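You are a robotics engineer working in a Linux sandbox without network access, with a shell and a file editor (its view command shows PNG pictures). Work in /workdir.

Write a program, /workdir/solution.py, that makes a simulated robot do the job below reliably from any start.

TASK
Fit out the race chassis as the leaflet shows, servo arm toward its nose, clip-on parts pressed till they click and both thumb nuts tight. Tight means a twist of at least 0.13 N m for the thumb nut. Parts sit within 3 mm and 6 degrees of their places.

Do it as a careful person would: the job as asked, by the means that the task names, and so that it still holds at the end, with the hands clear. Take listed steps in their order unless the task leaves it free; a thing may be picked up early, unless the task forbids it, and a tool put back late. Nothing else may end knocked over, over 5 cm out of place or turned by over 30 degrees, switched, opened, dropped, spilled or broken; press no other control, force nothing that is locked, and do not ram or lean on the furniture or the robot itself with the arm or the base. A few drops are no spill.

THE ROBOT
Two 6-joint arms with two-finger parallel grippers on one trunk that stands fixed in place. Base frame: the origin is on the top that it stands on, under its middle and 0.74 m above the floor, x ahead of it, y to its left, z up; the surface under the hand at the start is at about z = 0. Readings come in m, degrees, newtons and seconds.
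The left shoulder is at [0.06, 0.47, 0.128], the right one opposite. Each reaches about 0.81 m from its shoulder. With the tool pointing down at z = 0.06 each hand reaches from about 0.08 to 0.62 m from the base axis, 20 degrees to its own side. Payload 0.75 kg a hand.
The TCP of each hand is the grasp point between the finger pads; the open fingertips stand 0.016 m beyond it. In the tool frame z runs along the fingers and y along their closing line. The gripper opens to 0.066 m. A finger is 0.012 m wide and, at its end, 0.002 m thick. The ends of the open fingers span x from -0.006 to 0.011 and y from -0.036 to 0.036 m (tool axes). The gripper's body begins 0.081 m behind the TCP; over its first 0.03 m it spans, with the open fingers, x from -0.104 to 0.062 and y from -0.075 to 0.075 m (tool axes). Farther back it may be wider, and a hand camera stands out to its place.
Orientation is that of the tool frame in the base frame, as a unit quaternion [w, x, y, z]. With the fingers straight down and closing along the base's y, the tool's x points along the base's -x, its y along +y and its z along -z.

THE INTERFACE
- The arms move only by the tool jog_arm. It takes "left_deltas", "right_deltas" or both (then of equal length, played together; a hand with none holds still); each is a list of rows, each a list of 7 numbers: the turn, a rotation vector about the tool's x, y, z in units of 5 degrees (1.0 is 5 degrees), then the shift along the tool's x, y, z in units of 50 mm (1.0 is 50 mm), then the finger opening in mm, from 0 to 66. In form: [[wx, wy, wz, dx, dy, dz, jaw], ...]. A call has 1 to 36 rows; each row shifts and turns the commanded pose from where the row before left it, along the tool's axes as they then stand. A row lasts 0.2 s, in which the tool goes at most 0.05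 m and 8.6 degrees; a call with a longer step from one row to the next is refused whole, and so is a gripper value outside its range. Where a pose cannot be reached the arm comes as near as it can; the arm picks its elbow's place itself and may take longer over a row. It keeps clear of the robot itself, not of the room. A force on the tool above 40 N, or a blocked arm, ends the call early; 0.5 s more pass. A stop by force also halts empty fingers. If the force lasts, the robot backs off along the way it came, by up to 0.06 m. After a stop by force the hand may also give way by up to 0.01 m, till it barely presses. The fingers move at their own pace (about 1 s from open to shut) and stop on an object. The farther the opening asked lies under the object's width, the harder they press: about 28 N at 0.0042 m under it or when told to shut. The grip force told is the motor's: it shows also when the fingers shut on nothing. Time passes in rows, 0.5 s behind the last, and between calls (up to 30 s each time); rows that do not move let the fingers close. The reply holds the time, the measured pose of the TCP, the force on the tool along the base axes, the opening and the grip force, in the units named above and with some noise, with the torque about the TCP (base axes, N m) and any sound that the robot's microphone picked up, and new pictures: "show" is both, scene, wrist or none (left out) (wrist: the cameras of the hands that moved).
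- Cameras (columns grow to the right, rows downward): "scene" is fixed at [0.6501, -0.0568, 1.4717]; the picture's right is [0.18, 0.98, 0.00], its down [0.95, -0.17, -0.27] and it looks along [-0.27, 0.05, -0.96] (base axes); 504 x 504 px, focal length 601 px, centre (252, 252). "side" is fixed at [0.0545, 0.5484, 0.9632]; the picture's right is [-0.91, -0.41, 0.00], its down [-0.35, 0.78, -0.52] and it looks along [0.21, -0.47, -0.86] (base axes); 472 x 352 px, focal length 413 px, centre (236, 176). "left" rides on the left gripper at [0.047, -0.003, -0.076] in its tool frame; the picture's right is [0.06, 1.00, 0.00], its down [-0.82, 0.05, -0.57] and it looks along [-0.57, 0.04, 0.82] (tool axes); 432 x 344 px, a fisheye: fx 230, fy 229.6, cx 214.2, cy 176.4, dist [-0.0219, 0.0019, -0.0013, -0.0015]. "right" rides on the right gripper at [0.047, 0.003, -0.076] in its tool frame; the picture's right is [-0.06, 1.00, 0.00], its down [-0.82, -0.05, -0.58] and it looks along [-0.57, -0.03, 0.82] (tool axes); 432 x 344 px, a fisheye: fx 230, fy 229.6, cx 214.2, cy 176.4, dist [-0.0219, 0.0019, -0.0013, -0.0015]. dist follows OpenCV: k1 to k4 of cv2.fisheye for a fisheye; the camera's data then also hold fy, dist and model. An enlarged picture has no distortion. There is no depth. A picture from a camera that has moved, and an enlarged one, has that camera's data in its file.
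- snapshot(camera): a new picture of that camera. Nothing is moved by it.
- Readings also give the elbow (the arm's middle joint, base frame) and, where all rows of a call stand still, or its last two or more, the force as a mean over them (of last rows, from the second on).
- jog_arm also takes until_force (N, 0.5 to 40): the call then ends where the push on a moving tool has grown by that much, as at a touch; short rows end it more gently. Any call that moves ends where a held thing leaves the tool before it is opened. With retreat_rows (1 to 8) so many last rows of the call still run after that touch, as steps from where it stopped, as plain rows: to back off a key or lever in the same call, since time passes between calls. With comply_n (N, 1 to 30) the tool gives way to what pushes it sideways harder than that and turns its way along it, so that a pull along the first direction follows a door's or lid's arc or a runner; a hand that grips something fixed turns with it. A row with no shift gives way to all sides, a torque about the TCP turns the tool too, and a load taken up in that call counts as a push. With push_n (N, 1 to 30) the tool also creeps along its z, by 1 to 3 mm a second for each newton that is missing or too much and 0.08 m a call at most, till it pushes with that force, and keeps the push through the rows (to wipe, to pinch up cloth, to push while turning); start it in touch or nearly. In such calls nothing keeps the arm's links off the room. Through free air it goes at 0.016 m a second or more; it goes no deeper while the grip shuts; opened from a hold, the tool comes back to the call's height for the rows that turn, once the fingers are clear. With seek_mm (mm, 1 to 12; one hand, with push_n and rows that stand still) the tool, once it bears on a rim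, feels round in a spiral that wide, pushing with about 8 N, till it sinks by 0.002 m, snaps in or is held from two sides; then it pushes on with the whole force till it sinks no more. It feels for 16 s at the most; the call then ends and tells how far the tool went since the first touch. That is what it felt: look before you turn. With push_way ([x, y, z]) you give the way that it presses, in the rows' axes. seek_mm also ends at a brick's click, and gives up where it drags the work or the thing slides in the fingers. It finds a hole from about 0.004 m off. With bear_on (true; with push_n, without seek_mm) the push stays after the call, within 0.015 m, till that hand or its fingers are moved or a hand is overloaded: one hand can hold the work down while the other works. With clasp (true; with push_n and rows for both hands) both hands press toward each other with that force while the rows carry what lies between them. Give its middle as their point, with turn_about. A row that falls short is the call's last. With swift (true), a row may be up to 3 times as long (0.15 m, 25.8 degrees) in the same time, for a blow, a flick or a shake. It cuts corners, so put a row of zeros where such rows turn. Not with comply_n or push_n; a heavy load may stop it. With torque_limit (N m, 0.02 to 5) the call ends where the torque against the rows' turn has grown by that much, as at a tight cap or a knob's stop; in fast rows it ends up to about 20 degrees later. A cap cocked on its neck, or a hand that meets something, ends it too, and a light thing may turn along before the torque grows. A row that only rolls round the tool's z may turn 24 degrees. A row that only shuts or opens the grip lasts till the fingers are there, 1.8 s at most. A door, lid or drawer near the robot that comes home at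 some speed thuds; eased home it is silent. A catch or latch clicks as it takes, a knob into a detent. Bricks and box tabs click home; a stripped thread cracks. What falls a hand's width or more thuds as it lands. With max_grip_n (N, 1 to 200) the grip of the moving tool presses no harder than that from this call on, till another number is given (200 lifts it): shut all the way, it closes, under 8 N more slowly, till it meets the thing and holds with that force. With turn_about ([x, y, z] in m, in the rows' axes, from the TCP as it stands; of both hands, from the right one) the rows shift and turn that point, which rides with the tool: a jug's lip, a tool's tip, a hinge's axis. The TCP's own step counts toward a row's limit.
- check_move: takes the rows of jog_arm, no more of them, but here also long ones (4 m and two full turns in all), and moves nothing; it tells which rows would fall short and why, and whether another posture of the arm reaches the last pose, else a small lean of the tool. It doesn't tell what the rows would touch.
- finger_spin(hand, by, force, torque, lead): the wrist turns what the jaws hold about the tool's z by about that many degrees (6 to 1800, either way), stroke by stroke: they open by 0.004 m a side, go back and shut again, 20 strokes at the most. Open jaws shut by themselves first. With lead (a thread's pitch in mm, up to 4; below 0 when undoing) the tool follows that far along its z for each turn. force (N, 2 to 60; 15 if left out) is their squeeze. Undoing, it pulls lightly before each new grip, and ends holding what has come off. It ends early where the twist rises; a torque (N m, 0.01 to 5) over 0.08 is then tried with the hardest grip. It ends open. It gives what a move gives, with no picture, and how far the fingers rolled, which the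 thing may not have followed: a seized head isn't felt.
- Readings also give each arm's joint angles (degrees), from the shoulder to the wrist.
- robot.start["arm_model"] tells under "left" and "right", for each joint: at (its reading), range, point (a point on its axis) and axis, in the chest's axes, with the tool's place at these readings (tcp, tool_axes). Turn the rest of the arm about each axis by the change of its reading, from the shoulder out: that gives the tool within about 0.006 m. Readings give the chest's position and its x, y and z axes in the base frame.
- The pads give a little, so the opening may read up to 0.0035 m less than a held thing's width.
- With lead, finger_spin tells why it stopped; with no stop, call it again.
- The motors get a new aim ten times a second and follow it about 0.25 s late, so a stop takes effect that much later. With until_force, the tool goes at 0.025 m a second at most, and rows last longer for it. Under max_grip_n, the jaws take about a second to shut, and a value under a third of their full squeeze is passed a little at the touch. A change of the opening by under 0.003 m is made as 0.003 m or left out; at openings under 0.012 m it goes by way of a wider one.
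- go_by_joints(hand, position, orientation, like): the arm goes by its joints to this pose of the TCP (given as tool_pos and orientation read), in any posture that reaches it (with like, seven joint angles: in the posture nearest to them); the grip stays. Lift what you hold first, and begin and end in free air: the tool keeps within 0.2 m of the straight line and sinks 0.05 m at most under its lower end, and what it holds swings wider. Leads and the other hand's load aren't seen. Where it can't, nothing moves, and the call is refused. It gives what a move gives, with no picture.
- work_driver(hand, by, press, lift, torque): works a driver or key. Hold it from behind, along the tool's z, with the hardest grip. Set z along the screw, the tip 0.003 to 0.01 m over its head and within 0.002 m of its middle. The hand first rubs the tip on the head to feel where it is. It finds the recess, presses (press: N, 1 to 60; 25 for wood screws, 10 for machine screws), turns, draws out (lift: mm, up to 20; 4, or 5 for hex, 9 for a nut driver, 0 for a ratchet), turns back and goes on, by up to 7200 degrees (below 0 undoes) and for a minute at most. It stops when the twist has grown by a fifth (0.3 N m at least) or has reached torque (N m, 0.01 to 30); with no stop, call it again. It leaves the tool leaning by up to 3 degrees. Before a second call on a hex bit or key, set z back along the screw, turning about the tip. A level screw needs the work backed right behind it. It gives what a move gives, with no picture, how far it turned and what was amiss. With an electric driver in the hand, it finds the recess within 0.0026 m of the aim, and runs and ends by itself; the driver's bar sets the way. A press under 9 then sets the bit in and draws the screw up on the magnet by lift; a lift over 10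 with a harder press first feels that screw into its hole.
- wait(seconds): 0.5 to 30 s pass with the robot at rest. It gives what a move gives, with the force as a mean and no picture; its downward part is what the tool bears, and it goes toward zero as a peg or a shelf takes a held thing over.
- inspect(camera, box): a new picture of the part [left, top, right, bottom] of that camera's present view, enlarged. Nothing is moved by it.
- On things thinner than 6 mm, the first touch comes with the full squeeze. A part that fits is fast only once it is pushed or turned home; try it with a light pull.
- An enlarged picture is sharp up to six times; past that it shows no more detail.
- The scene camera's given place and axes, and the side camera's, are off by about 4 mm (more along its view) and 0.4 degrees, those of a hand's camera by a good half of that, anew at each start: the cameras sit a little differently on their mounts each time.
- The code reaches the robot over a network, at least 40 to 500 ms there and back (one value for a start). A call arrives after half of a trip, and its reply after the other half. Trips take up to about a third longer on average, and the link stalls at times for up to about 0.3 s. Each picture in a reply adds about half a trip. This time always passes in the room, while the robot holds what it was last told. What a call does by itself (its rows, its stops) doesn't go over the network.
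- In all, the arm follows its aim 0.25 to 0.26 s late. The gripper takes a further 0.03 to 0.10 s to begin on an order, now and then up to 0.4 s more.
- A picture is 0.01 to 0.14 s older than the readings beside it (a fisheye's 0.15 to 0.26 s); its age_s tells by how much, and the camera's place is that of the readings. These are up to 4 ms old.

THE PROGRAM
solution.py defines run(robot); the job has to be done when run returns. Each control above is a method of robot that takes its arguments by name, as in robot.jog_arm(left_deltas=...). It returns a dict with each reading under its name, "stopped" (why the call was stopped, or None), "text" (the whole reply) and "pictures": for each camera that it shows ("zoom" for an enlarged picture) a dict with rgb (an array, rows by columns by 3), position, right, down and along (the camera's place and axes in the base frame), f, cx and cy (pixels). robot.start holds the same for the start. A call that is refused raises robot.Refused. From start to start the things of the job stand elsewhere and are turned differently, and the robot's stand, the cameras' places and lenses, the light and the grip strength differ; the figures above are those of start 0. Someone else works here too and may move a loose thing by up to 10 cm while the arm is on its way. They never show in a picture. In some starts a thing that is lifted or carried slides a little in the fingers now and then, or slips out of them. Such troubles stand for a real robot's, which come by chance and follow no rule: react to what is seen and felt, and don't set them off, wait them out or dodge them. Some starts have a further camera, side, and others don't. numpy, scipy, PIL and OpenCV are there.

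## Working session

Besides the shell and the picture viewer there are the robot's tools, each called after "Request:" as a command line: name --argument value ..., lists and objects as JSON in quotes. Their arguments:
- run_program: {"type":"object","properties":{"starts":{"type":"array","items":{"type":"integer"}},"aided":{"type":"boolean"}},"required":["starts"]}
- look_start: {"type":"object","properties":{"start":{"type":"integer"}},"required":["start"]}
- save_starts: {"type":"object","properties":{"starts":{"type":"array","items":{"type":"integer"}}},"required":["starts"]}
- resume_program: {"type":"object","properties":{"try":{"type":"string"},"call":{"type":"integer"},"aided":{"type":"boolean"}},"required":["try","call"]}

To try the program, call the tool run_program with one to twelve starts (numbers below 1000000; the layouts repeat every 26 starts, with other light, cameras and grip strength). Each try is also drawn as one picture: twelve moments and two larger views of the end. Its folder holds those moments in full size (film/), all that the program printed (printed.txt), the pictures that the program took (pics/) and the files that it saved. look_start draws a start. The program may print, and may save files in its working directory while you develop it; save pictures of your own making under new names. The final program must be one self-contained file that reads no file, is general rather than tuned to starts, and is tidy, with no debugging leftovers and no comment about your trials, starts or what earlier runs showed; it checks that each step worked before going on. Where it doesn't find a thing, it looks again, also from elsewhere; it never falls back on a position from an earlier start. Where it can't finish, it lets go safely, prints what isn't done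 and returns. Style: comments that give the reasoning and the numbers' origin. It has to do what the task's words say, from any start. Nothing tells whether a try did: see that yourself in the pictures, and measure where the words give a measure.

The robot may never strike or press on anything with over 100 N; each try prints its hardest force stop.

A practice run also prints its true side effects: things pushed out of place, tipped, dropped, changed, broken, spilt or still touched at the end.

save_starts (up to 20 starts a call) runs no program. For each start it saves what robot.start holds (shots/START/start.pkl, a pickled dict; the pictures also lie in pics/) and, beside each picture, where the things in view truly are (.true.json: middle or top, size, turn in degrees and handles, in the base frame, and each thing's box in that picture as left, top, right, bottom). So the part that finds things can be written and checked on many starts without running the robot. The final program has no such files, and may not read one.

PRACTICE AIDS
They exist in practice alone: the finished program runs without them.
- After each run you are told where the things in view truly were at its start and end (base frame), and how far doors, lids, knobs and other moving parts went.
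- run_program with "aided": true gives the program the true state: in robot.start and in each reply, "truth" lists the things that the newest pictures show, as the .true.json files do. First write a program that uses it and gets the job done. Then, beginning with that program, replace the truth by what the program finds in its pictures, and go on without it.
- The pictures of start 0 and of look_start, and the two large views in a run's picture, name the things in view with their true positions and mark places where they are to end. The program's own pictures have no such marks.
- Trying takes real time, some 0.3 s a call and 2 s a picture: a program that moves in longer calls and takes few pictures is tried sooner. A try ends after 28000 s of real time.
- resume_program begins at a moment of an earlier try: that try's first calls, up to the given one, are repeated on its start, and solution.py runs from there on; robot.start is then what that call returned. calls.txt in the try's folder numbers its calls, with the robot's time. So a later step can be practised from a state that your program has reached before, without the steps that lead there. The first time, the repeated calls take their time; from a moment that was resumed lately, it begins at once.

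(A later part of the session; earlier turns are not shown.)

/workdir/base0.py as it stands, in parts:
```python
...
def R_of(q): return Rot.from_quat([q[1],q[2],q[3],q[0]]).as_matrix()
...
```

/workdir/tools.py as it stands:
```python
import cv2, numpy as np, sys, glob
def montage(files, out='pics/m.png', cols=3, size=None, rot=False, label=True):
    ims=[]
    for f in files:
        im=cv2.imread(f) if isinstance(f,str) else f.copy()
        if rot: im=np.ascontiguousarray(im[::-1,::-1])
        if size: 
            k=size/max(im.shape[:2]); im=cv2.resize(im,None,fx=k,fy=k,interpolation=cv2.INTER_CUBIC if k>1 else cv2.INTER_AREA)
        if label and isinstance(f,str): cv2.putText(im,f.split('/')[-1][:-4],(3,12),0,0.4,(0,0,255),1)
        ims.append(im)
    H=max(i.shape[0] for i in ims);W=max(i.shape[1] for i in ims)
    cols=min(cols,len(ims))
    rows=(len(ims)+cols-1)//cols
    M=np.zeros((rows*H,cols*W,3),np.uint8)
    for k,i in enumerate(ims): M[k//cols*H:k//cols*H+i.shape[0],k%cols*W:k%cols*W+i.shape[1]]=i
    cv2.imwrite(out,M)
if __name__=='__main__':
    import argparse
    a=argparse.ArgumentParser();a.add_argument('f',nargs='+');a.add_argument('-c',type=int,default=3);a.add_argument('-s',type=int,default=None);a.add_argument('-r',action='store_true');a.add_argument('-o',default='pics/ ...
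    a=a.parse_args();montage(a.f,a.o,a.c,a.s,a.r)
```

View /workdir/pics/m.png

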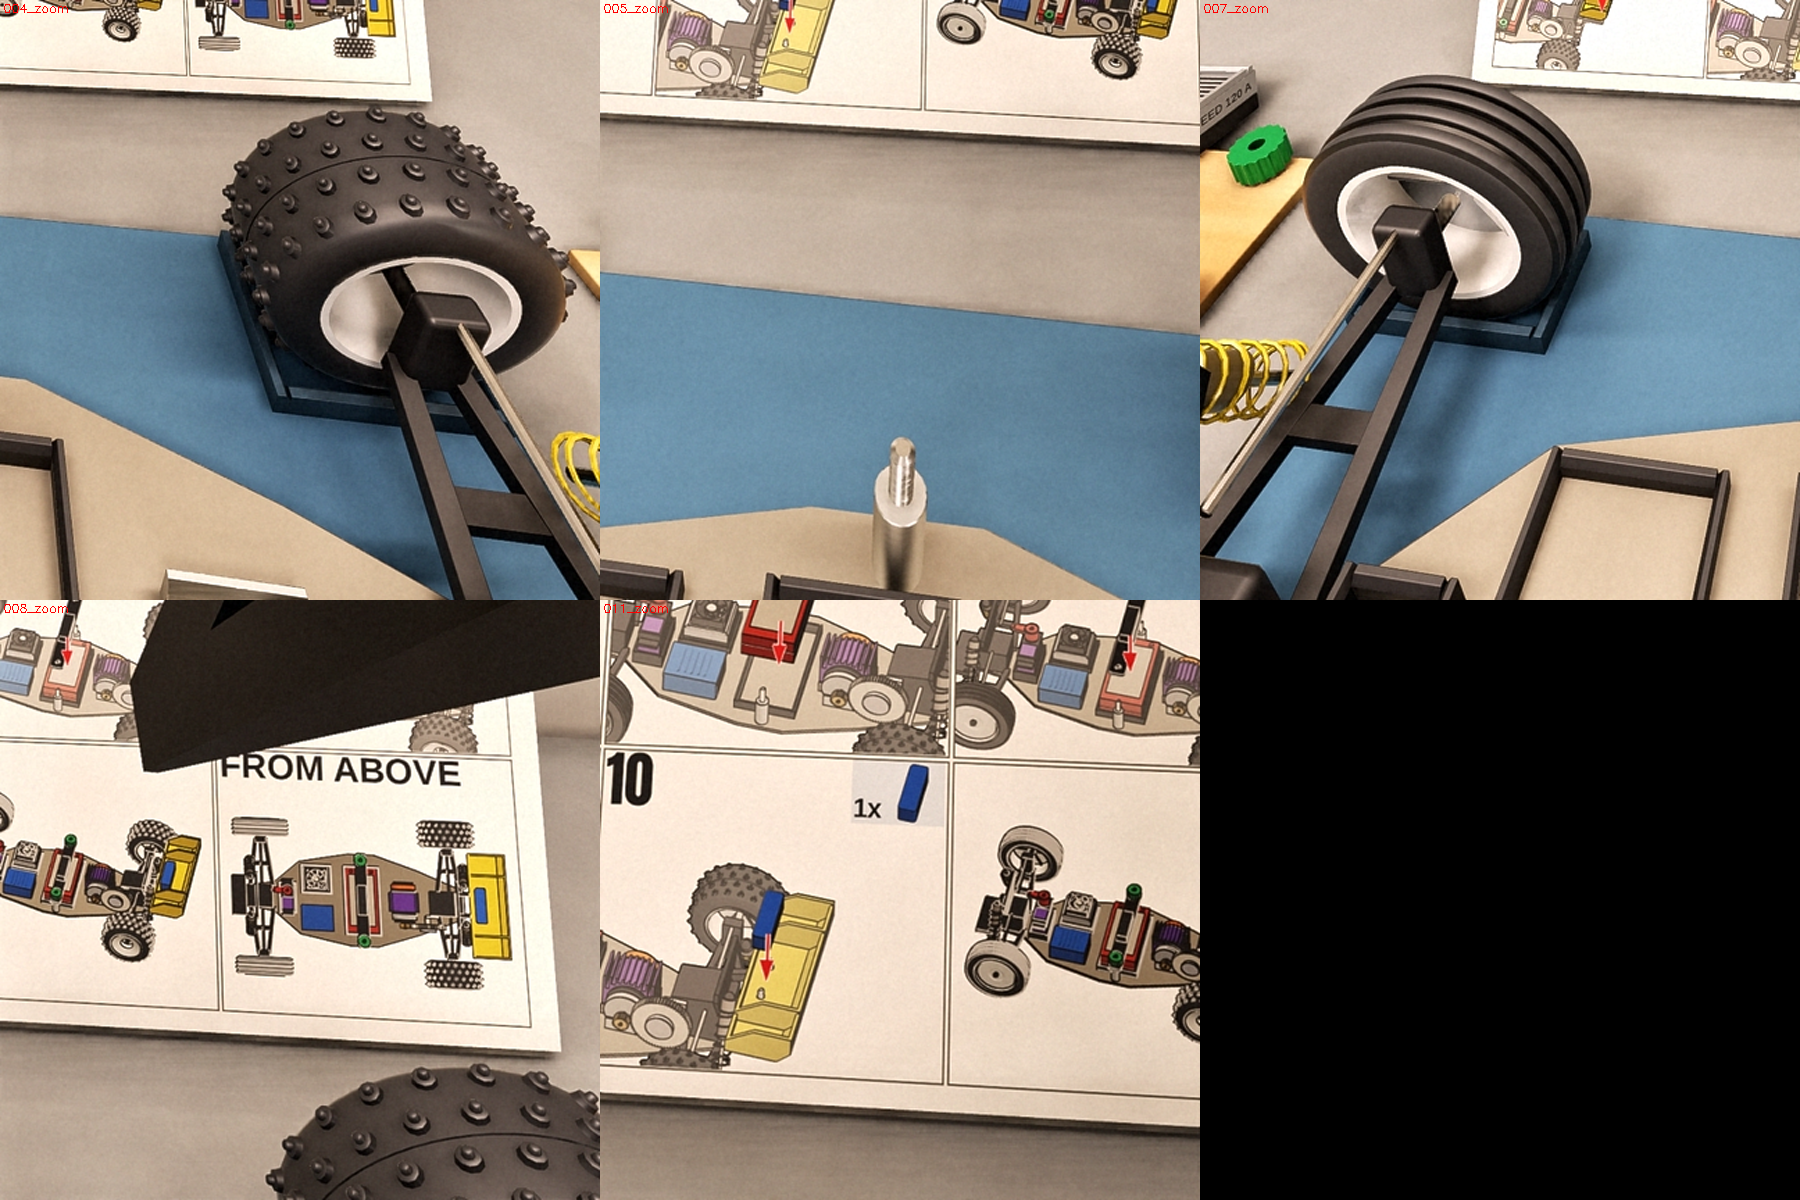

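View /workdir/pics/m2.png

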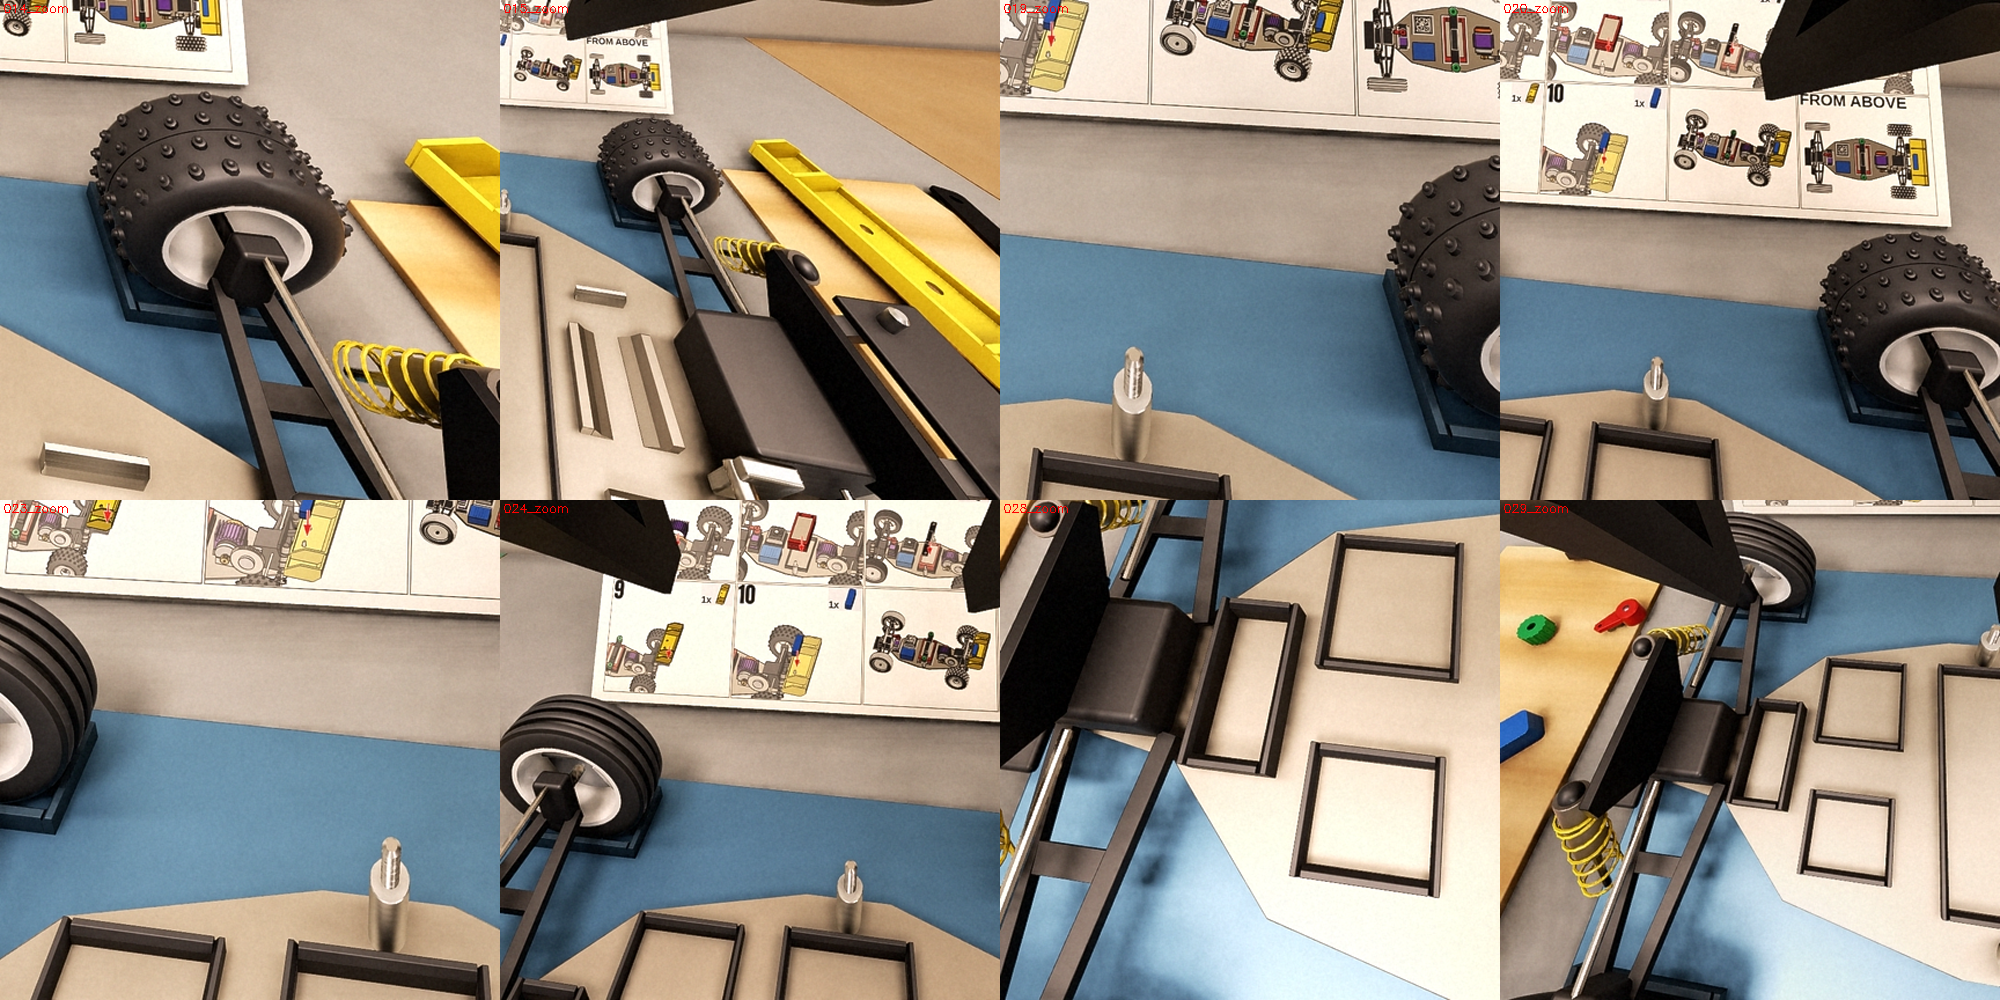

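```bash
cd /workdir; for n in 003 010 013 018 022 027; do cut -c1-150 runs/005_start0/pics/${n}_left.json; echo; done; cat runs/005_start0/calls.txt | tr '\n' ';'; python3 - <<'E'
import pickle,numpy as np
for s in [0,1,2,3,7,26,52]:
    d=pickle.load(open(f'shots/{s}/start.pkl','rb'))
    print(s,d['left_tool_pos'],d['right_tool_pos'],d['left_orientation'],d['right_orientation'],d['arm_model']['left']['point'][1],d['arm_model']['right']['point'][1],d['chest position'],[k for k in d if k in('scene','side')])
    for h in ['left','right']:
        from base0 import R_of
        c=d[h];R=R_of(d[h+'_orientation']);p=np.array(d[h+'_tool_pos'])
        print('  ',np.round(R.T@(c['position']-p),4),np.round(R.T@c['along'],3),np.round(R.T@c['right'],3),c['f'],c['fy'],c['cx'],c['cy'],c['dist'],c['rgb'].shape)
E
```

```text
{"position": [0.325, -0.0124, 0.2769], "right": [-0.0529, 0.9982, -0.0282], "down": [0.3887, 0.0465, 0.9202], "along": [0.9198, 0.0377, -0.3905], "f":

{"position": [0.3254, -0.0129, 0.2798], "right": [-0.0533, 0.9979, -0.0362], "down": [0.3813, 0.0538, 0.9229], "along": [0.9229, 0.0354, -0.3834], "f"

{"position": [0.3253, -0.0131, 0.2796], "right": [-0.0531, 0.9979, -0.0362], "down": [0.3812, 0.0537, 0.9229], "along": [0.923, 0.0352, -0.3833], "f":

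{"position": [0.3251, -0.0132, 0.2793], "right": [-0.0531, 0.998, -0.0351], "down": [0.3819, 0.0528, 0.9227], "along": [0.9227, 0.0356, -0.3839], "f":

{"position": [0.3238, -0.0139, 0.2776], "right": [-0.0494, 0.9981, -0.0385], "down": [0.399, 0.0551, 0.9154], "along": [0.9157, 0.0299, -0.4009], "f":

{"position": [0.3439, 0.0279, 0.2614], "right": [-0.0599, 0.9982, 0.0077], "down": [0.7824, 0.0422, 0.6213], "along": [0.6199, 0.0433, -0.7836], "f": 

1 2.1 s jog_arm;2 4.2 s jog_arm;3 4.4 s snapshot;4 4.8 s inspect;5 5.3 s inspect;6 5.7 s inspect;7 6.1 s inspect;8 7.2 s jog_arm;9 7.6 s snapshot;10 8.0 s inspect;11 9.1 s jog_arm;12 9.4 s snapshot;13 9.8 s inspect;14 10.2 s inspect;15 11.3 s jog_arm;16 11.6 s snapshot;17 12.0 s inspect;18 12.4 s inspect;19 13.6 s jog_arm;20 13.8 s snapshot;21 14.2 s inspect;22 14.7 s inspect;23 16.6 s jog_arm;24 16.9 s snapshot;25 17.3 s inspect;26 17.7 s inspect;0 [0.2665, 0.115, 0.2889] [0.3446, -0.0823, 0.2517] [-0.003, 0.001, 1.0, 0.005] [-0.004, -0.001, 1.0, -0.006] [0.06, 0.47, 0.0] [0.06, -0.47, 0.0] [-0.0001, -0.0001, 0.1281] []Traceback (most recent call last):
  File "<stdin>", line 7, in <module>
KeyError: 'left'
```

Request:
look_start --start 3

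```text
clock: 0.0
left_tool_pos: [0.2887, 0.0345, 0.2518]
left_orientation: [-0.003, 0.001, 1.0, 0.007]
left_contact_force: [0.6, 0.8, -0.4]
left_ft_torque: [-0.05, 0.0, -0.02]
left_gripper_width: 0.066
left_grip_force: 0.1
left_joint angles: [62.3, 33.0, 0.0, 36.7, -0.1, 111.2, 62.1]
left_elbow: [0.1589, 0.281, 0.3472]
right_tool_pos: [0.2779, -0.22, 0.2959]
right_orientation: [-0.003, -0.001, 1.0, -0.004]
right_contact_force: [0.6, -1.2, 0.8]
right_ft_torque: [0.04, 0.04, 0.01]
right_gripper_width: 0.066
right_grip_force: 0.1
right_joint angles: [48.9, -3.6, 0.0, 81.2, 0.0, 103.1, 48.8]
right_elbow: [0.0871, -0.4392, 0.4308]
chest position: [-0.0, 0.0001, 0.128]
chest axes: [[1.0, 0.0, 0.0], [0.0, 1.0, 0.0], [0.0, 0.0, 1.0]]
pictures: runs/006_start3/pics/000_scene.png, runs/006_start3/pics/000_right.png, runs/006_start3/pics/000_left.png, runs/006_start3/pics/000_side.png
```

View /workdir/runs/006_start3/pics/000_scene.png

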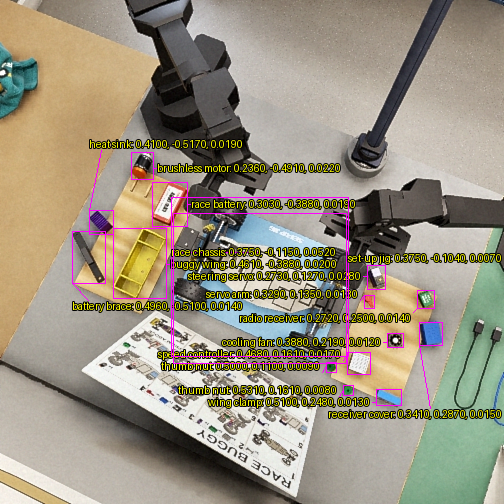

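```bash
cd /workdir; python3 - <<'E'
import pickle,numpy as np
from base0 import *
np.set_printoptions(precision=4,suppress=True,linewidth=200)
for s in [0,1,2,3,7,26,52]:
    d=pickle.load(open(f'shots/{s}/start.pkl','rb'))
    print(s,d['left_tool_pos'],d['right_tool_pos'],d['arm_model']['left']['point'][1],d['arm_model']['right']['point'][1],d['chest position'],list(d['pictures']))
    for h in ['left','right']:
        c=d['pictures'][h];R=R_of(d[h+'_orientation']);p=np.array(d[h+'_tool_pos'])
        print('  ',np.round(R.T@(c['position']-p),4),np.round(R.T@c['along'],3),np.round(R.T@c['right'],3),c['f'],c['fy'],c['cx'],c['cy'],c['dist'],c['rgb'].shape)
# zero configuration
for s in [0,3]:
  d=pickle.load(open(f'shots/{s}/start.pkl','rb'))
  for h in ['left','right']:
    m=d['arm_model'][h];P=np.array(m['point']);A=np.array(m['axis']);tcp=np.array(m['tcp']);T=np.array(m['tool_axes'])
    for i in range(7):
        if i==2: continue
        R=Rot.from_rotvec(A[i]/np.linalg.norm(A[i])*-np.radians(m['at'][i])).as_matrix()
        for j in range(i+1,7): P[j]=P[i]+R@(P[j]-P[i]);A[j]=R@A[j]
        tcp=P[i]+R@(tcp-P[i]);T=T@R.T
    print(h);print(np.c_[P,A]);print(tcp,T.ravel())
E
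```

```text
0 [0.2665, 0.115, 0.2889] [0.3446, -0.0823, 0.2517] [0.06, 0.47, 0.0] [0.06, -0.47, 0.0] [-0.0001, -0.0001, 0.1281] ['scene', 'right', 'left', 'side']
   [ 0.0466 -0.0026 -0.0754] [-0.575  0.034  0.818] [0.06  0.998 0.   ] 230.0 229.6 214.2 176.4 [-0.0219  0.0019 -0.0013 -0.0015] (344, 432, 3)
   [ 0.0465  0.0028 -0.0755] [-0.574 -0.036  0.818] [-0.06   0.998  0.001] 230.0 229.6 214.2 176.4 [-0.0219  0.0019 -0.0013 -0.0015] (344, 432, 3)
1 [0.28, 0.0783, 0.2827] [0.2852, -0.2106, 0.3213] [0.06, 0.47, 0.0] [0.06, -0.47, 0.0] [-0.0, 0.0001, 0.128] ['scene', 'right', 'left', 'side']
   [ 0.047  -0.0033 -0.0752] [-0.575  0.035  0.818] [0.061 0.998 0.001] 230.0 229.6 214.2 176.4 [-0.0219  0.0019 -0.0013 -0.0015] (344, 432, 3)
   [ 0.0477  0.0023 -0.0758] [-0.575 -0.035  0.817] [-0.06   0.998  0.001] 230.0 229.6 214.2 176.4 [-0.0219  0.0019 -0.0013 -0.0015] (344, 432, 3)
2 [0.267, 0.1132, 0.2968] [0.3404, -0.0972, 0.2518] [0.06, 0.47, 0.0] [0.06, -0.47, 0.0] [0.0, -0.0001, 0.128] ['scene', 'right', 'left', 'side']
   [ 0.0472 -0.0027 -0.075 ] [-0.574  0.035  0.818] [0.061 0.998 0.001] 230.0 229.6 214.2 176.4 [-0.0219  0.0019 -0.0013 -0.0015] (344, 432, 3)
   [ 0.0465  0.0036 -0.0754] [-0.574 -0.035  0.818] [-0.059  0.998  0.001] 230.0 229.6 214.2 176.4 [-0.0219  0.0019 -0.0013 -0.0015] (344, 432, 3)
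3 [0.2887, 0.0345, 0.2518] [0.2779, -0.22, 0.2959] [0.06, 0.47, 0.0] [0.06, -0.47, 0.0] [-0.0, 0.0001, 0.128] ['scene', 'right', 'left', 'side']
   [ 0.0469 -0.0028 -0.0754] [-0.574  0.032  0.819] [0.059 0.998 0.002] 230.0 229.6 214.2 176.4 [-0.0219  0.0019 -0.0013 -0.0015] (344, 432, 3)
   [ 0.0474  0.0022 -0.0755] [-0.572 -0.036  0.819] [-0.061  0.998  0.002] 230.0 229.6 214.2 176.4 [-0.0219  0.0019 -0.0013 -0.0015] (344, 432, 3)
7 [0.3205, 0.152, 0.2527] [0.2805, -0.0744, 0.2797] [0.06, 0.47, 0.0] [0.06, -0.47, 0.0] [0.0, 0.0, 0.128] ['scene', 'right', 'left', 'side']
   [ 0.0476 -0.0028 -0.0752] [-0.573  0.035  0.819] [ 0.059  0.998 -0.001] 230.0 229.6 214.2 176.4 [-0.0219  0.0019 -0.0013 -0.0015] (344, 432, 3)
   [ 0.0478  0.0036 -0.0754] [-0.575 -0.034  0.817] [-0.06   0.998 -0.   ] 230.0 229.6 214.2 176.4 [-0.0219  0.0019 -0.0013 -0.0015] (344, 432, 3)
26 [0.3172, 0.1583, 0.253] [0.2802, -0.075, 0.2821] [0.06, 0.47, 0.0] [0.06, -0.47, 0.0] [-0.0001, -0.0, 0.1279] ['scene', 'right', 'left', 'side']
   [ 0.0475 -0.0032 -0.0754] [-0.573  0.035  0.819] [ 0.059  0.998 -0.001] 230.0 229.6 214.2 176.4 [-0.0219  0.0019 -0.0013 -0.0015] (344, 432, 3)
   [ 0.0478  0.0029 -0.0754] [-0.573 -0.036  0.819] [-0.06   0.998  0.002] 230.0 229.6 214.2 176.4 [-0.0219  0.0019 -0.0013 -0.0015] (344, 432, 3)
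52 [0.3194, 0.1538, 0.2918] [0.3458, -0.0782, 0.2517] [0.06, 0.47, 0.0] [0.06, -0.47, 0.0] [0.0, 0.0, 0.128] ['scene', 'right', 'left', 'side']
   [ 0.0466 -0.0026 -0.0756] [-0.572  0.035  0.82 ] [0.061 0.998 0.   ] 230.0 229.6 214.2 176.4 [-0.0219  0.0019 -0.0013 -0.0015] (344, 432, 3)
   [ 0.0467  0.0024 -0.0755] [-0.573 -0.036  0.819] [-0.059  0.998  0.002] 230.0 229.6 214.2 176.4 [-0.0219  0.0019 -0.0013 -0.0015] (344, 432, 3)
left
[[ 0.06    0.47   -0.048   0.      0.     -1.    ]
 [ 0.06    0.47    0.     -0.      1.      0.    ]
 [ 0.06    0.47    0.      0.      0.      0.    ]
 [ 0.1195  0.47    0.3    -0.      1.     -0.    ]
 [ 0.1196  0.47    0.5    -0.0001  0.0001 -1.    ]
 [ 0.1195  0.47    0.6    -0.0001  1.      0.0001]
 [ 0.1195  0.4699  0.7048 -0.0001  0.     -1.    ]]
[0.1194 0.47   0.7998] [ 1.     -0.0007  0.0006  0.0007  1.      0.     -0.0007 -0.      1.    ]
right
[[ 0.06   -0.47   -0.048   0.      0.      1.    ]
 [ 0.06   -0.47   -0.     -0.0001  1.      0.    ]
 [ 0.06   -0.47   -0.      0.      0.      0.    ]
 [ 0.1195 -0.47    0.3    -0.0001  1.     -0.    ]
 [ 0.1196 -0.47    0.5     0.     -0.      1.    ]
 [ 0.1195 -0.47    0.6     0.      1.0001 -0.    ]
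 [ 0.1195 -0.47    0.7047  0.      0.0001  1.    ]]
[ 0.1194 -0.47    0.7997] [ 1.      0.0008  0.0008 -0.0008  1.     -0.0001 -0.0008  0.0001  1.    ]
left
[[ 0.06    0.47   -0.048   0.      0.     -1.    ]
 [ 0.06    0.47    0.      0.      1.      0.    ]
 [ 0.06    0.47    0.      0.      0.      0.    ]
 [ 0.1195  0.47    0.3     0.      1.      0.    ]
 [ 0.1195  0.47    0.5001  0.0001 -0.0001 -1.    ]
 [ 0.1195  0.47    0.6001  0.0001  1.     -0.    ]
 [ 0.1195  0.47    0.7049  0.0001  0.     -1.    ]]
[0.1194 0.47   0.7999] [ 1.     -0.0009  0.001   0.0009  1.     -0.     -0.0009 -0.      1.    ]
right
[[ 0.06   -0.47   -0.048   0.      0.      1.    ]
 [ 0.06   -0.47    0.      0.0001  1.      0.    ]
 [ 0.06   -0.47    0.      0.      0.      0.    ]
 [ 0.1195 -0.4699  0.3001  0.0001  1.     -0.    ]
 [ 0.1196 -0.47    0.5001 -0.0001  0.      1.    ]
 [ 0.1196 -0.47    0.6001  0.0001  1.     -0.    ]
 [ 0.1196 -0.47    0.7048 -0.0001  0.      1.    ]]
[ 0.1195 -0.4699  0.7998] [ 1.      0.0007  0.001  -0.0006  1.      0.     -0.0009 -0.      1.    ]
```

```bash
cd /workdir
cat > base0.py <<'E'
import numpy as np, pickle
from scipy.spatial.transform import Rotation as Rot
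np.set_printoptions(precision=4,suppress=True,linewidth=200)
def R_of(q): return Rot.from_quat([q[1],q[2],q[3],q[0]]).as_matrix()
def rv(v): return Rot.from_rotvec(v).as_matrix()
def Rx(a): return rv([np.radians(a),0,0])
def Ry(a): return rv([0,np.radians(a),0])
def Rz(a): return rv([0,0,np.radians(a)])
def down(yaw, pitch=0): return Rz(yaw)@Ry(180-pitch)
SG={'left':-1,'right':1}
def fk(h,q):
    s=SG[h];p=np.array([0.06,-0.47*s,0.128])
    R=Rz(s*q[0])@Ry(q[1]);p=p+R@[0.05955,0,0.3]
    R=R@Ry(q[3]);p=p+R@[0,0,0.3]
    R=R@Rz(s*q[4])@Ry(q[5])@Rz(s*q[6])
    return p+R@[0,0,0.1998],R
def ik(h,p,R):
    s=SG[h];w=np.array(p)-R[:,2]*0.1998-[0.06,-0.47*s,0.128]
    a=np.degrees(np.arctan2(w[1],w[0]));d=np.linalg.norm(w);L=np.hypot(0.05955,0.3);o=np.degrees(np.arctan2(0.05955,0.3))
    if d>L+0.3: return None
    e=np.degrees(np.arccos((d*d-L*L-0.09)/(0.6*L)))
    q2=np.degrees(np.arctan2(np.hypot(w[0],w[1]),w[2])-np.arccos((d*d+L*L-0.09)/(2*d*L)))-o
    q4=e+o
    M=(Rz(a)@Ry(q2+q4)).T@R
    e=Rot.from_matrix(M).as_euler('ZYZ',degrees=True)
    return np.array([s*a,q2,0,q4,s*e[0],e[1],s*e[2]])
def ok(h,p,R):
    q=ik(h,p,R)
    return q is not None and -100<q[1]<68 and 22<q[3]<170 and abs(q[4])<100 and 10<q[5]<124 and abs(q[6])<170
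def rows(p0,R0,p1,R1,jaw,step=0.04):
    r=Rot.from_matrix(R0.T@R1).as_rotvec()
    n=int(max(1,np.ceil(np.linalg.norm(p1-p0)/step),np.ceil(np.degrees(np.linalg.norm(r))/8)))
    out=[];R=R0
    for i in range(n):
        d=R.T@(p1-p0)/n
        out.append([float(v) for v in list(np.degrees(r/n)/5)+list(d/0.05)+[jaw]]); R=R@rv(r/n)
    return out
def proj(c,P):
    d=np.array(P)-c['position'];x,y,z=d@c['right'],d@c['down'],d@c['along']
    if 'dist' not in c: return np.array([c['cx']+c['f']*x/z,c['cy']+c['f']*y/z]),np.linalg.norm(d)
    r=np.hypot(x,y);th=np.arctan2(r,z);k=c['dist']
    td=th*(1+k[0]*th**2+k[1]*th**4+k[2]*th**6+k[3]*th**8)
    return np.array([c['cx']+c['f']*td*x/r,c['cy']+c['fy']*td*y/r]),np.linalg.norm(d)
class X:
    def __init__(s,robot):
        s.r=robot;s.s=robot.start;s.cam=dict(robot.start['pictures']);s.log=[('start',robot.start)]
        s.cmd={h:s.pose(h) for h in SG}
    def pose(s,h): return np.array(s.s[h+'_tool_pos']),R_of(s.s[h+'_orientation'])
    def call(s,name,tag='',**k):
        r=getattr(s.r,name)(**k);s.log.append((name,tag,k,r))
        if 'clock' in r: s.s=r
        if r.get('stopped'): print('STOP',tag,r['stopped'])
        return r
    def go(s,h,p,R,jaw=66,tag='',hold=0,**k):
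        rr=rows(*s.cmd[h],np.array(p),R,jaw)+[[0,0,0,0,0,0,jaw]]*hold
        for i in range(0,len(rr),36): s.call('jog_arm',tag,**{h+'_deltas':rr[i:i+36]},**k)
        s.cmd[h]=(np.array(p),R)
    def snap(s,h,tag=''):
        s.cam[h]=s.call('snapshot',tag,camera=h)['pictures'][h];return s.cam[h]
    def camnow(s,h):
        c=dict(s.r.start['pictures'][h])
        if h in SG:
            p0,R0=np.array(s.r.start[h+'_tool_pos']),R_of(s.r.start[h+'_orientation']);p,R=s.pose(h)
            c['position']=p+R@R0.T@(c['position']-p0)
            for k in('right','down','along'): c[k]=R@R0.T@c[k]
        return c
    def zoom(s,h,P,size,tag=''):
        c=s.camnow(h);u,d=proj(c,P);H,W=c['rgb'].shape[:2];w=min(H/2,max(W/12,c['f']*size/2/d))
        u=np.clip(u,[w,w],[W-w,H-w])
        return s.call('inspect',tag,camera=h,box=[int(u[0]-w),int(u[1]-w),int(u[0]+w),int(u[1]+w)])['pictures']['zoom']
    def viewpose(s,P,yaw,pitch,dist,off=12):
        R=down(yaw,pitch);a=np.radians(35-off)
        al=R@np.array([-np.sin(a),0,np.cos(a)])
        return np.array(P)-al*dist-R@np.array([0.047,0,-0.076]),R
    def save(s): pickle.dump(s.log,open('log.pkl','wb'))
E
cat base0.py > solution.py; cat >> solution.py <<'E'
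def run(robot):
    x=X(robot)
    x.go('right',[0.3,-0.35,0.25],down(0))
    h='left'
    p=np.array([0.33,0.1,0.16]);R=down(0)
    x.go(h,p,R,tag='m')
    for i in range(3): x.go(h,p,R,tag='m')
    x.call('wait','m',seconds=3)
    for ax in range(3):
        for d in [1]*6+[-1]*12+[3,3]:
            p=p.copy();p[ax]+=d*0.001
            x.go(h,p,R,tag='m');x.log[-1]+=(p,)
    x.go(h,[0.25,0.4,0.25],down(0))
    for y in (-0.16,-0.08,0,0.08):
        x.zoom('scene',[0.325,-0.015+y,0.02],0.2,tag='scene')
    x.save()
E
python3 - <<'E'
import pickle,json,numpy as np
from base0 import *
d=pickle.load(open('shots/0/start.pkl','rb'))
for h in SG:
    print(fk(h,d[h+'_joint angles'])[0],d[h+'_tool_pos'],ik(h,d[h+'_tool_pos'],R_of(d[h+'_orientation'])),d[h+'_joint angles'])
from collections import defaultdict
T=defaultdict(list)
for s in range(26):
    t={}
    for c in ['scene','left','right','side']:
        for th in json.load(open(f'shots/{s}/pics/000_{c}.true.json'))['things']: t[(th['name'],tuple(th['centre']))]=th
    for th in t.values(): T[th['name']].append((s,th))
for n,l in T.items():
    c=np.array([th['centre'] for s,th in l])
    print(n,l[0][1]['size'],c.min(0),c.max(0),'tilts',[(s,th['tilt']) for s,th in l if th['tilt']])
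E
```

```text
[0.2667 0.1149 0.2887] [0.2665, 0.115, 0.2889] [ 59.8098  12.7349   0.      61.5624   0.0087 106.3708  59.6976] [59.8, 12.8, 0.0, 61.5, 0.0, 106.4, 59.7]
[ 0.3447 -0.0825  0.2519] [0.3446, -0.0823, 0.2517] [ 53.7344  29.0348   0.      43.4908  -0.04   108.2998  53.6075] [53.7, 29.0, 0.0, 43.5, 0.0, 108.3, 53.6]
steering servo [0.02, 0.054, 0.044] [0.209 0.127 0.026] [0.439 0.384 0.028] tilts [(9, 13), (25, 14)]
radio receiver [0.034, 0.024, 0.016] [0.205 0.176 0.012] [0.445 0.469 0.014] tilts [(2, 17), (7, 17), (15, 14), (19, 16), (22, 19)]
speed controller [0.04, 0.037, 0.022] [0.21  0.136 0.015] [0.524 0.388 0.017] tilts [(0, 13), (6, 11), (19, 11)]
brushless motor [0.036, 0.065, 0.036] [ 0.188 -0.633  0.018] [ 0.36  -0.271  0.024] tilts [(0, 3), (1, 3), (2, 3), (3, 14), (4, 3), (5, 3), (7, 3), (8, 153), (9, 70), (10, 3), (11, 3), (12, 3), (13, 3), (14, 3), (15, 3), (16, 7), (18, 3), (19, 3), (20, 3), (21, 81), (22, 3), (23, 3), (24, 3), (25, 3)]
race battery [0.047, 0.096, 0.025] [ 0.196 -0.506  0.018] [ 0.487 -0.19   0.019] tilts [(5, 6), (13, 7)]
battery brace [0.018, 0.14, 0.015] [ 0.301 -0.519  0.008] [ 0.573 -0.304  0.014] tilts [(5, 5), (6, 5), (11, 8), (12, 23), (19, 5), (21, 5), (22, 5)]
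buggy wing [0.056, 0.154, 0.028] [ 0.352 -0.466  0.019] [ 0.578 -0.188  0.02 ] tilts [(5, 5)]
servo arm [0.032, 0.016, 0.013] [0.251 0.128 0.006] [0.49  0.487 0.013] tilts [(2, 90), (5, 90), (20, 29)]
receiver cover [0.048, 0.038, 0.021] [0.207 0.127 0.015] [0.423 0.457 0.017] tilts [(0, 12), (1, 11), (2, 9), (3, 9), (7, 8), (11, 12), (17, 18), (18, 12)]
cooling fan [0.03, 0.03, 0.011] [0.215 0.219 0.006] [0.513 0.432 0.012] tilts [(14, 13), (22, 14), (25, 21)]
heat sink [0.044, 0.028, 0.032] [ 0.261 -0.517  0.014] [ 0.52  -0.253  0.022] tilts [(2, 8), (3, 8), (4, 8), (9, 8), (10, 90), (13, 8), (15, 8), (16, 8), (18, 8), (19, 8)]
thumb nut [0.019, 0.019, 0.013] [0.204 0.109 0.007] [0.573 0.483 0.013] tilts [(1, 90), (3, 39), (3, 16), (5, 90), (6, 37), (8, 30), (9, 32), (10, 43), (12, 17), (13, 35), (14, 20), (15, 37), (16, 36), (17, 51), (19, 17), (21, 30), (21, 34), (22, 38), (23, 19), (24, 90), (25, 34)]
wing clamp [0.016, 0.052, 0.014] [0.22  0.201 0.008] [0.538 0.453 0.013] tilts [(1, 11), (11, 90), (14, 90), (19, 12), (21, 26), (22, 11), (25, 12)]
race chassis [0.394, 0.246, 0.094] [ 0.325 -0.115  0.052] [0.375 0.085 0.052] tilts []
set-up jig [0.36, 0.264, 0.014] [ 0.325 -0.104  0.007] [0.375 0.046 0.007] tilts []
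radio parts board [0.16, 0.27, 0.006] [0.317 0.192 0.003] [0.402 0.428 0.003] tilts []
```

Request:
run_program --starts '[2]'

```text
start 2: the program ran to its end; ended at 71 s after 71 calls; force stops 0; side effects: none; picture: runs/007_start2/film.png
truly, at the start (base frame, m): steering servo middle [0.231, 0.255, 0.028], turned -95.0 degrees; radio receiver middle [0.231, 0.213, 0.012], turned -167.0 degrees; speed controller middle [0.383, 0.245, 0.017], turned 162.0 degrees; brushless motor middle [0.212, -0.372, 0.024], turned -89.0 degrees; race battery middle [0.246, -0.269, 0.019], turned -92.0 degrees; battery brace middle [0.352, -0.402, 0.014], turned -163.0 degrees; buggy wing middle [0.387, -0.287, 0.02], turned -89.0 degrees; servo arm middle [0.486, 0.255, 0.006], turned -90.0 degrees; receiver cover middle [0.299, 0.384, 0.015], turned -129.0 degrees; cooling fan middle [0.366, 0.322, 0.012], turned -95.0 degrees; heat sink middle [0.413, -0.413, 0.019], turned -107.0 degrees; thumb nut middle [0.418, 0.315, 0.013], turned 12.0 degrees; thumb nut middle [0.327, 0.247, 0.013], turned 90.0 degrees; wing clamp middle [0.468, 0.334, 0.013], turned -148.0 degrees; race chassis middle [0.325, -0.015, 0.052], turned -90.0 degrees; set-up jig middle [0.325, -0.004, 0.007], turned -90.0 degrees
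truly, at the end (base frame, m): steering servo middle [0.231, 0.255, 0.028], turned -95.0 degrees; radio receiver middle [0.231, 0.213, 0.012], turned -167.0 degrees; speed controller middle [0.383, 0.245, 0.017], turned 162.0 degrees; brushless motor middle [0.212, -0.372, 0.024], turned -89.0 degrees; race battery middle [0.246, -0.269, 0.019], turned -92.0 degrees; battery brace middle [0.352, -0.402, 0.014], turned -163.0 degrees; buggy wing middle [0.387, -0.287, 0.02], turned -89.0 degrees; servo arm middle [0.486, 0.255, 0.006], turned -90.0 degrees; receiver cover middle [0.299, 0.384, 0.015], turned -129.0 degrees; cooling fan middle [0.366, 0.322, 0.012], turned -95.0 degrees; heat sink middle [0.413, -0.413, 0.019], turned -107.0 degrees; thumb nut middle [0.418, 0.315, 0.013], turned 12.0 degrees; thumb nut middle [0.327, 0.247, 0.013], turned 90.0 degrees; wing clamp middle [0.468, 0.334, 0.013], turned -148.0 degrees; motor parts board middle [0.333, -0.324, 0.008], turned -89.0 degrees; sensor plug middle [0.235, 0.485, 0.006], turned 90.0 degrees
```

```bash
cd /workdir; ls runs/007_start2; python3 - <<'E'
import pickle,numpy as np
from base0 import *
L=pickle.load(open('runs/007_start2/log.pkl','rb'))
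for e in L[1:]:
    if e[1]=='m':
        r=e[3];p=e[4] if len(e)>4 else np.array([0.33,0.1,0.16])
        print(r['clock'],np.round((p-[0.33,0.1,0.16])*1e3,1),np.round((np.array(r['left_tool_pos'])-[0.33,0.1,0.16])*1e3,1),r['left_contact_force'],r['left_joint angles'])
E
python3 tools.py $(ls runs/007_start2/pics/*zoom.png) -s 800 -c 2
```

```text
calls.txt
film
film.png
log.pkl
pics
printed.txt
solution.py
3.6 [0. 0. 0.] [-1.6 -1.3  8. ] [0.3, -1.6, 4.0] [54.2, 19.6, 0.0, 74.7, 0.0, 85.0, 54.3]
4.5 [0. 0. 0.] [-0.5 -1.   6.8] [-0.8, -1.6, 4.5] [54.0, 19.7, 0.0, 74.8, 0.1, 84.9, 54.0]
5.5 [0. 0. 0.] [-0.5 -0.9  6.5] [0.3, -1.1, 3.7] [54.0, 19.8, 0.0, 74.9, 0.1, 84.9, 54.0]
6.5 [0. 0. 0.] [-1.  -0.9  6. ] [-0.5, -1.7, 3.3] [54.0, 19.8, 0.0, 74.9, 0.2, 84.9, 54.0]
10.2 [0. 0. 0.] [-0.5 -0.6  5.3] [-0.9, -0.1, 2.3] [53.9, 19.8, 0.0, 75.0, 0.2, 84.8, 54.0]
11.1 [1. 0. 0.] [-0.3 -0.4  5.1] [-3.3, 4.0, -1.0] [53.9, 19.8, 0.0, 75.0, 0.2, 84.8, 53.9]
12.1 [2. 0. 0.] [0.6 0.5 4.6] [-4.8, 6.6, -1.5] [53.7, 19.9, 0.0, 75.0, 0.2, 84.8, 53.8]
13.0 [3. 0. 0.] [1.4 0.5 3.1] [-8.2, 8.6, -3.7] [53.6, 20.1, 0.0, 75.0, 0.2, 84.8, 53.7]
13.9 [4. 0. 0.] [2.5 0.8 3.5] [-8.6, 9.1, -4.0] [53.5, 20.1, 0.0, 74.8, 0.2, 84.8, 53.6]
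14.9 [5. 0. 0.] [3.1 1.  2.8] [-8.1, 9.5, -3.5] [53.4, 20.2, 0.0, 74.8, 0.2, 84.8, 53.5]
15.8 [6. 0. 0.] [4.3 1.2 3.3] [-7.9, 10.6, -5.2] [53.3, 20.3, 0.0, 74.7, 0.2, 84.9, 53.4]
16.8 [5. 0. 0.] [4.5 1.2 3.4] [-6.1, 9.3, -2.9] [53.3, 20.3, 0.0, 74.6, 0.2, 84.9, 53.4]
17.7 [4. 0. 0.] [4.5 1.1 3.5] [-5.0, 6.8, -2.1] [53.3, 20.3, 0.0, 74.6, 0.2, 84.9, 53.4]
18.6 [3. 0. 0.] [4.5 1.  3.4] [-1.5, 3.3, 1.2] [53.3, 20.3, 0.0, 74.5, 0.2, 84.9, 53.4]
19.6 [2. 0. 0.] [3.9 0.7 3. ] [3.3, -4.0, 4.3] [53.4, 20.4, 0.0, 74.6, 0.2, 84.9, 53.4]
20.5 [1. 0. 0.] [3.2 0.6 2.5] [2.2, -3.5, 4.2] [53.5, 20.4, 0.0, 74.7, 0.2, 84.9, 53.5]
21.5 [0. 0. 0.] [2.1 0.5 1.2] [3.9, -4.8, 4.2] [53.5, 20.4, 0.0, 74.9, 0.2, 84.8, 53.5]
22.4 [-1.  0.  0.] [1.  0.2 0.8] [3.9, -3.3, 3.4] [53.7, 20.4, 0.0, 75.0, 0.2, 84.7, 53.7]
23.4 [-2.  0.  0.] [-0.1  0.3 -0.6] [5.2, -5.8, 3.1] [53.8, 20.4, 0.0, 75.2, 0.2, 84.7, 53.7]
24.3 [-3.  0.  0.] [-0.9 -0.2 -0.8] [4.7, -5.8, 2.4] [53.9, 20.4, 0.0, 75.3, 0.2, 84.7, 53.9]
25.3 [-4.  0.  0.] [-1.5 -0.4 -1.6] [5.2, -6.4, 3.1] [54.0, 20.4, 0.0, 75.4, 0.2, 84.6, 54.0]
26.2 [-5.  0.  0.] [-2.6 -0.2 -3.1] [5.7, -7.3, 3.4] [54.1, 20.4, 0.0, 75.7, 0.2, 84.5, 54.0]
27.2 [-6.  0.  0.] [-3.6 -0.2 -3.8] [6.8, -7.4, 3.4] [54.2, 20.4, 0.0, 75.9, 0.2, 84.5, 54.1]
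28.1 [-3.  0.  0.] [-3.9 -0.1 -3.9] [-0.1, -0.6, -1.8] [54.2, 20.3, 0.0, 76.0, 0.2, 84.4, 54.1]
29.1 [0. 0. 0.] [-2.   0.1 -2.2] [-5.4, 7.3, -4.9] [54.0, 20.3, 0.0, 75.6, 0.2, 84.5, 54.0]
30.0 [0. 1. 0.] [-1.5  0.3 -2. ] [0.4, -1.0, -0.5] [53.9, 20.3, 0.0, 75.6, 0.2, 84.5, 53.9]
31.0 [0. 2. 0.] [-0.9  0.7 -2.1] [2.3, -4.2, 1.4] [53.8, 20.3, 0.0, 75.6, 0.2, 84.5, 53.9]
31.9 [0. 3. 0.] [-0.3  1.3 -2.8] [4.6, -6.3, 3.1] [53.7, 20.3, 0.0, 75.8, 0.2, 84.4, 53.8]
32.9 [0. 4. 0.] [ 0.   2.3 -3.3] [4.5, -7.0, 3.3] [53.6, 20.3, 0.0, 75.9, 0.2, 84.4, 53.7]
33.8 [0. 5. 0.] [-0.1  3.1 -3.9] [5.8, -9.1, 3.2] [53.6, 20.3, 0.0, 76.0, 0.2, 84.4, 53.6]
34.7 [0. 6. 0.] [ 0.3  4.3 -5.4] [5.6, -8.3, 2.4] [53.5, 20.3, 0.0, 76.4, 0.2, 84.2, 53.5]
35.7 [0. 5. 0.] [ 0.3  4.4 -5.4] [4.9, -6.6, 0.7] [53.5, 20.2, 0.0, 76.4, 0.2, 84.2, 53.5]
36.6 [0. 4. 0.] [ 0.3  4.4 -5.4] [2.9, -2.8, 0.5] [53.5, 20.2, 0.0, 76.4, 0.2, 84.2, 53.5]
37.5 [0. 3. 0.] [ 0.3  4.4 -5.2] [-1.3, 1.9, -2.0] [53.5, 20.2, 0.0, 76.4, 0.2, 84.2, 53.5]
38.5 [0. 2. 0.] [ 0.5  3.8 -4.4] [-4.7, 6.2, -4.2] [53.5, 20.2, 0.0, 76.3, 0.2, 84.2, 53.5]
39.4 [0. 1. 0.] [ 0.   3.4 -4.3] [-3.4, 5.7, -4.4] [53.5, 20.2, 0.0, 76.2, 0.2, 84.3, 53.5]
40.4 [0. 0. 0.] [ 0.9  2.  -1.6] [-5.3, 7.9, -3.4] [53.6, 20.2, 0.0, 75.7, 0.2, 84.4, 53.6]
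41.3 [ 0. -1.  0.] [ 0.3  1.4 -0.9] [-5.8, 8.4, -5.3] [53.7, 20.2, 0.0, 75.5, 0.2, 84.5, 53.6]
42.2 [ 0. -2.  0.] [ 0.2 -0.2  1.3] [-6.0, 9.0, -2.7] [53.8, 20.2, 0.0, 75.1, 0.2, 84.7, 53.8]
43.2 [ 0. -3.  0.] [ 0.1 -0.4  1.5] [-6.0, 9.9, -3.9] [53.8, 20.2, 0.0, 75.0, 0.2, 84.7, 53.8]
44.1 [ 0. -4.  0.] [ 0.6 -1.2  2.9] [-6.8, 10.3, -4.5] [53.8, 20.3, 0.0, 74.7, 0.2, 84.8, 53.8]
45.1 [ 0. -5.  0.] [ 0.1 -2.5  3.4] [-6.8, 11.6, -4.2] [54.0, 20.4, 0.0, 74.4, 0.2, 84.9, 53.9]
46.0 [ 0. -6.  0.] [ 0.5 -3.6  2.4] [-7.2, 11.0, -3.6] [54.0, 20.7, 0.0, 74.2, 0.2, 85.0, 54.0]
47.0 [ 0. -3.  0.] [ 0.5 -3.7  2.4] [2.8, -3.2, 4.0] [54.0, 20.7, 0.0, 74.1, 0.2, 85.0, 54.0]
47.9 [0. 0. 0.] [-0.4 -1.7 -1.6] [3.6, -6.0, 3.8] [53.9, 20.7, 0.0, 74.9, 0.2, 84.8, 54.0]
48.8 [0. 0. 1.] [-0.4 -1.5 -1.7] [1.4, -2.3, 0.2] [53.9, 20.7, 0.0, 74.9, 0.2, 84.8, 54.0]
49.8 [0. 0. 2.] [-0.4 -1.4 -1.7] [-0.3, -1.3, -1.3] [53.9, 20.7, 0.0, 74.9, 0.2, 84.8, 54.0]
50.7 [0. 0. 3.] [-0.7 -0.7 -1.6] [-1.8, 1.2, -3.4] [53.9, 20.7, 0.0, 74.9, 0.2, 85.0, 54.0]
51.6 [0. 0. 4.] [-1.  -0.4 -1.4] [-1.5, 0.6, -2.2] [53.9, 20.7, 0.0, 74.9, 0.2, 85.1, 54.0]
52.5 [0. 0. 5.] [-1.4  0.  -1. ] [-4.1, 5.4, -5.2] [53.9, 20.7, 0.0, 74.9, 0.2, 85.4, 54.0]
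53.5 [0. 0. 6.] [-1.4  0.  -0.6] [-3.7, 3.4, -5.1] [53.9, 20.7, 0.0, 74.8, 0.2, 85.4, 53.9]
54.4 [0. 0. 5.] [-0.9 -0.2  0. ] [-3.7, 5.1, -5.1] [53.9, 20.7, 0.0, 74.7, 0.2, 85.4, 53.9]
55.4 [0. 0. 4.] [-0.7 -0.3  0.2] [1.6, -2.1, 0.9] [53.9, 20.7, 0.0, 74.6, 0.2, 85.4, 53.9]
56.3 [0. 0. 3.] [-0.4 -0.7  0.2] [2.1, -4.0, 2.2] [53.9, 20.6, 0.0, 74.7, 0.2, 85.3, 53.9]
57.2 [0. 0. 2.] [-0.3 -0.9  0.4] [2.4, -3.4, 1.5] [53.9, 20.6, 0.0, 74.7, 0.2, 85.2, 53.9]
58.2 [0. 0. 1.] [-0.2 -1.   0.3] [3.2, -5.5, 2.6] [53.9, 20.6, 0.0, 74.7, 0.2, 85.1, 53.9]
59.1 [0. 0. 0.] [-0.2 -1.2 -0.4] [5.2, -5.8, 2.9] [53.9, 20.6, 0.0, 74.8, 0.2, 84.9, 53.9]
60.1 [ 0.  0. -1.] [ 0.2 -1.2 -1. ] [3.7, -6.0, 3.5] [53.9, 20.6, 0.0, 75.0, 0.2, 84.6, 53.9]
61.0 [ 0.  0. -2.] [ 0.1 -1.5 -1.9] [3.7, -5.6, 2.9] [53.9, 20.6, 0.0, 75.1, 0.2, 84.5, 53.9]
62.0 [ 0.  0. -3.] [ 0.4 -1.3 -3. ] [4.8, -6.2, 2.6] [53.9, 20.6, 0.0, 75.3, 0.2, 84.3, 53.9]
62.9 [ 0.  0. -4.] [ 0.5 -1.5 -3.1] [3.1, -5.4, 3.1] [53.9, 20.6, 0.0, 75.4, 0.2, 84.1, 53.9]
63.9 [ 0.  0. -5.] [ 0.5 -1.3 -4.1] [4.3, -4.8, 3.6] [53.9, 20.6, 0.0, 75.6, 0.2, 83.9, 53.9]
64.8 [ 0.  0. -6.] [ 0.2 -1.2 -5.4] [4.3, -5.1, 4.4] [53.9, 20.6, 0.0, 75.8, 0.2, 83.7, 53.9]
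65.8 [ 0.  0. -3.] [-0.1 -0.8 -5.5] [0.1, 0.1, -1.4] [53.9, 20.6, 0.0, 75.8, 0.2, 83.8, 53.9]
66.7 [0. 0. 0.] [-1.2  0.5 -5.4] [-4.9, 5.4, -5.2] [53.9, 20.6, 0.0, 75.8, 0.2, 84.4, 53.9]
```

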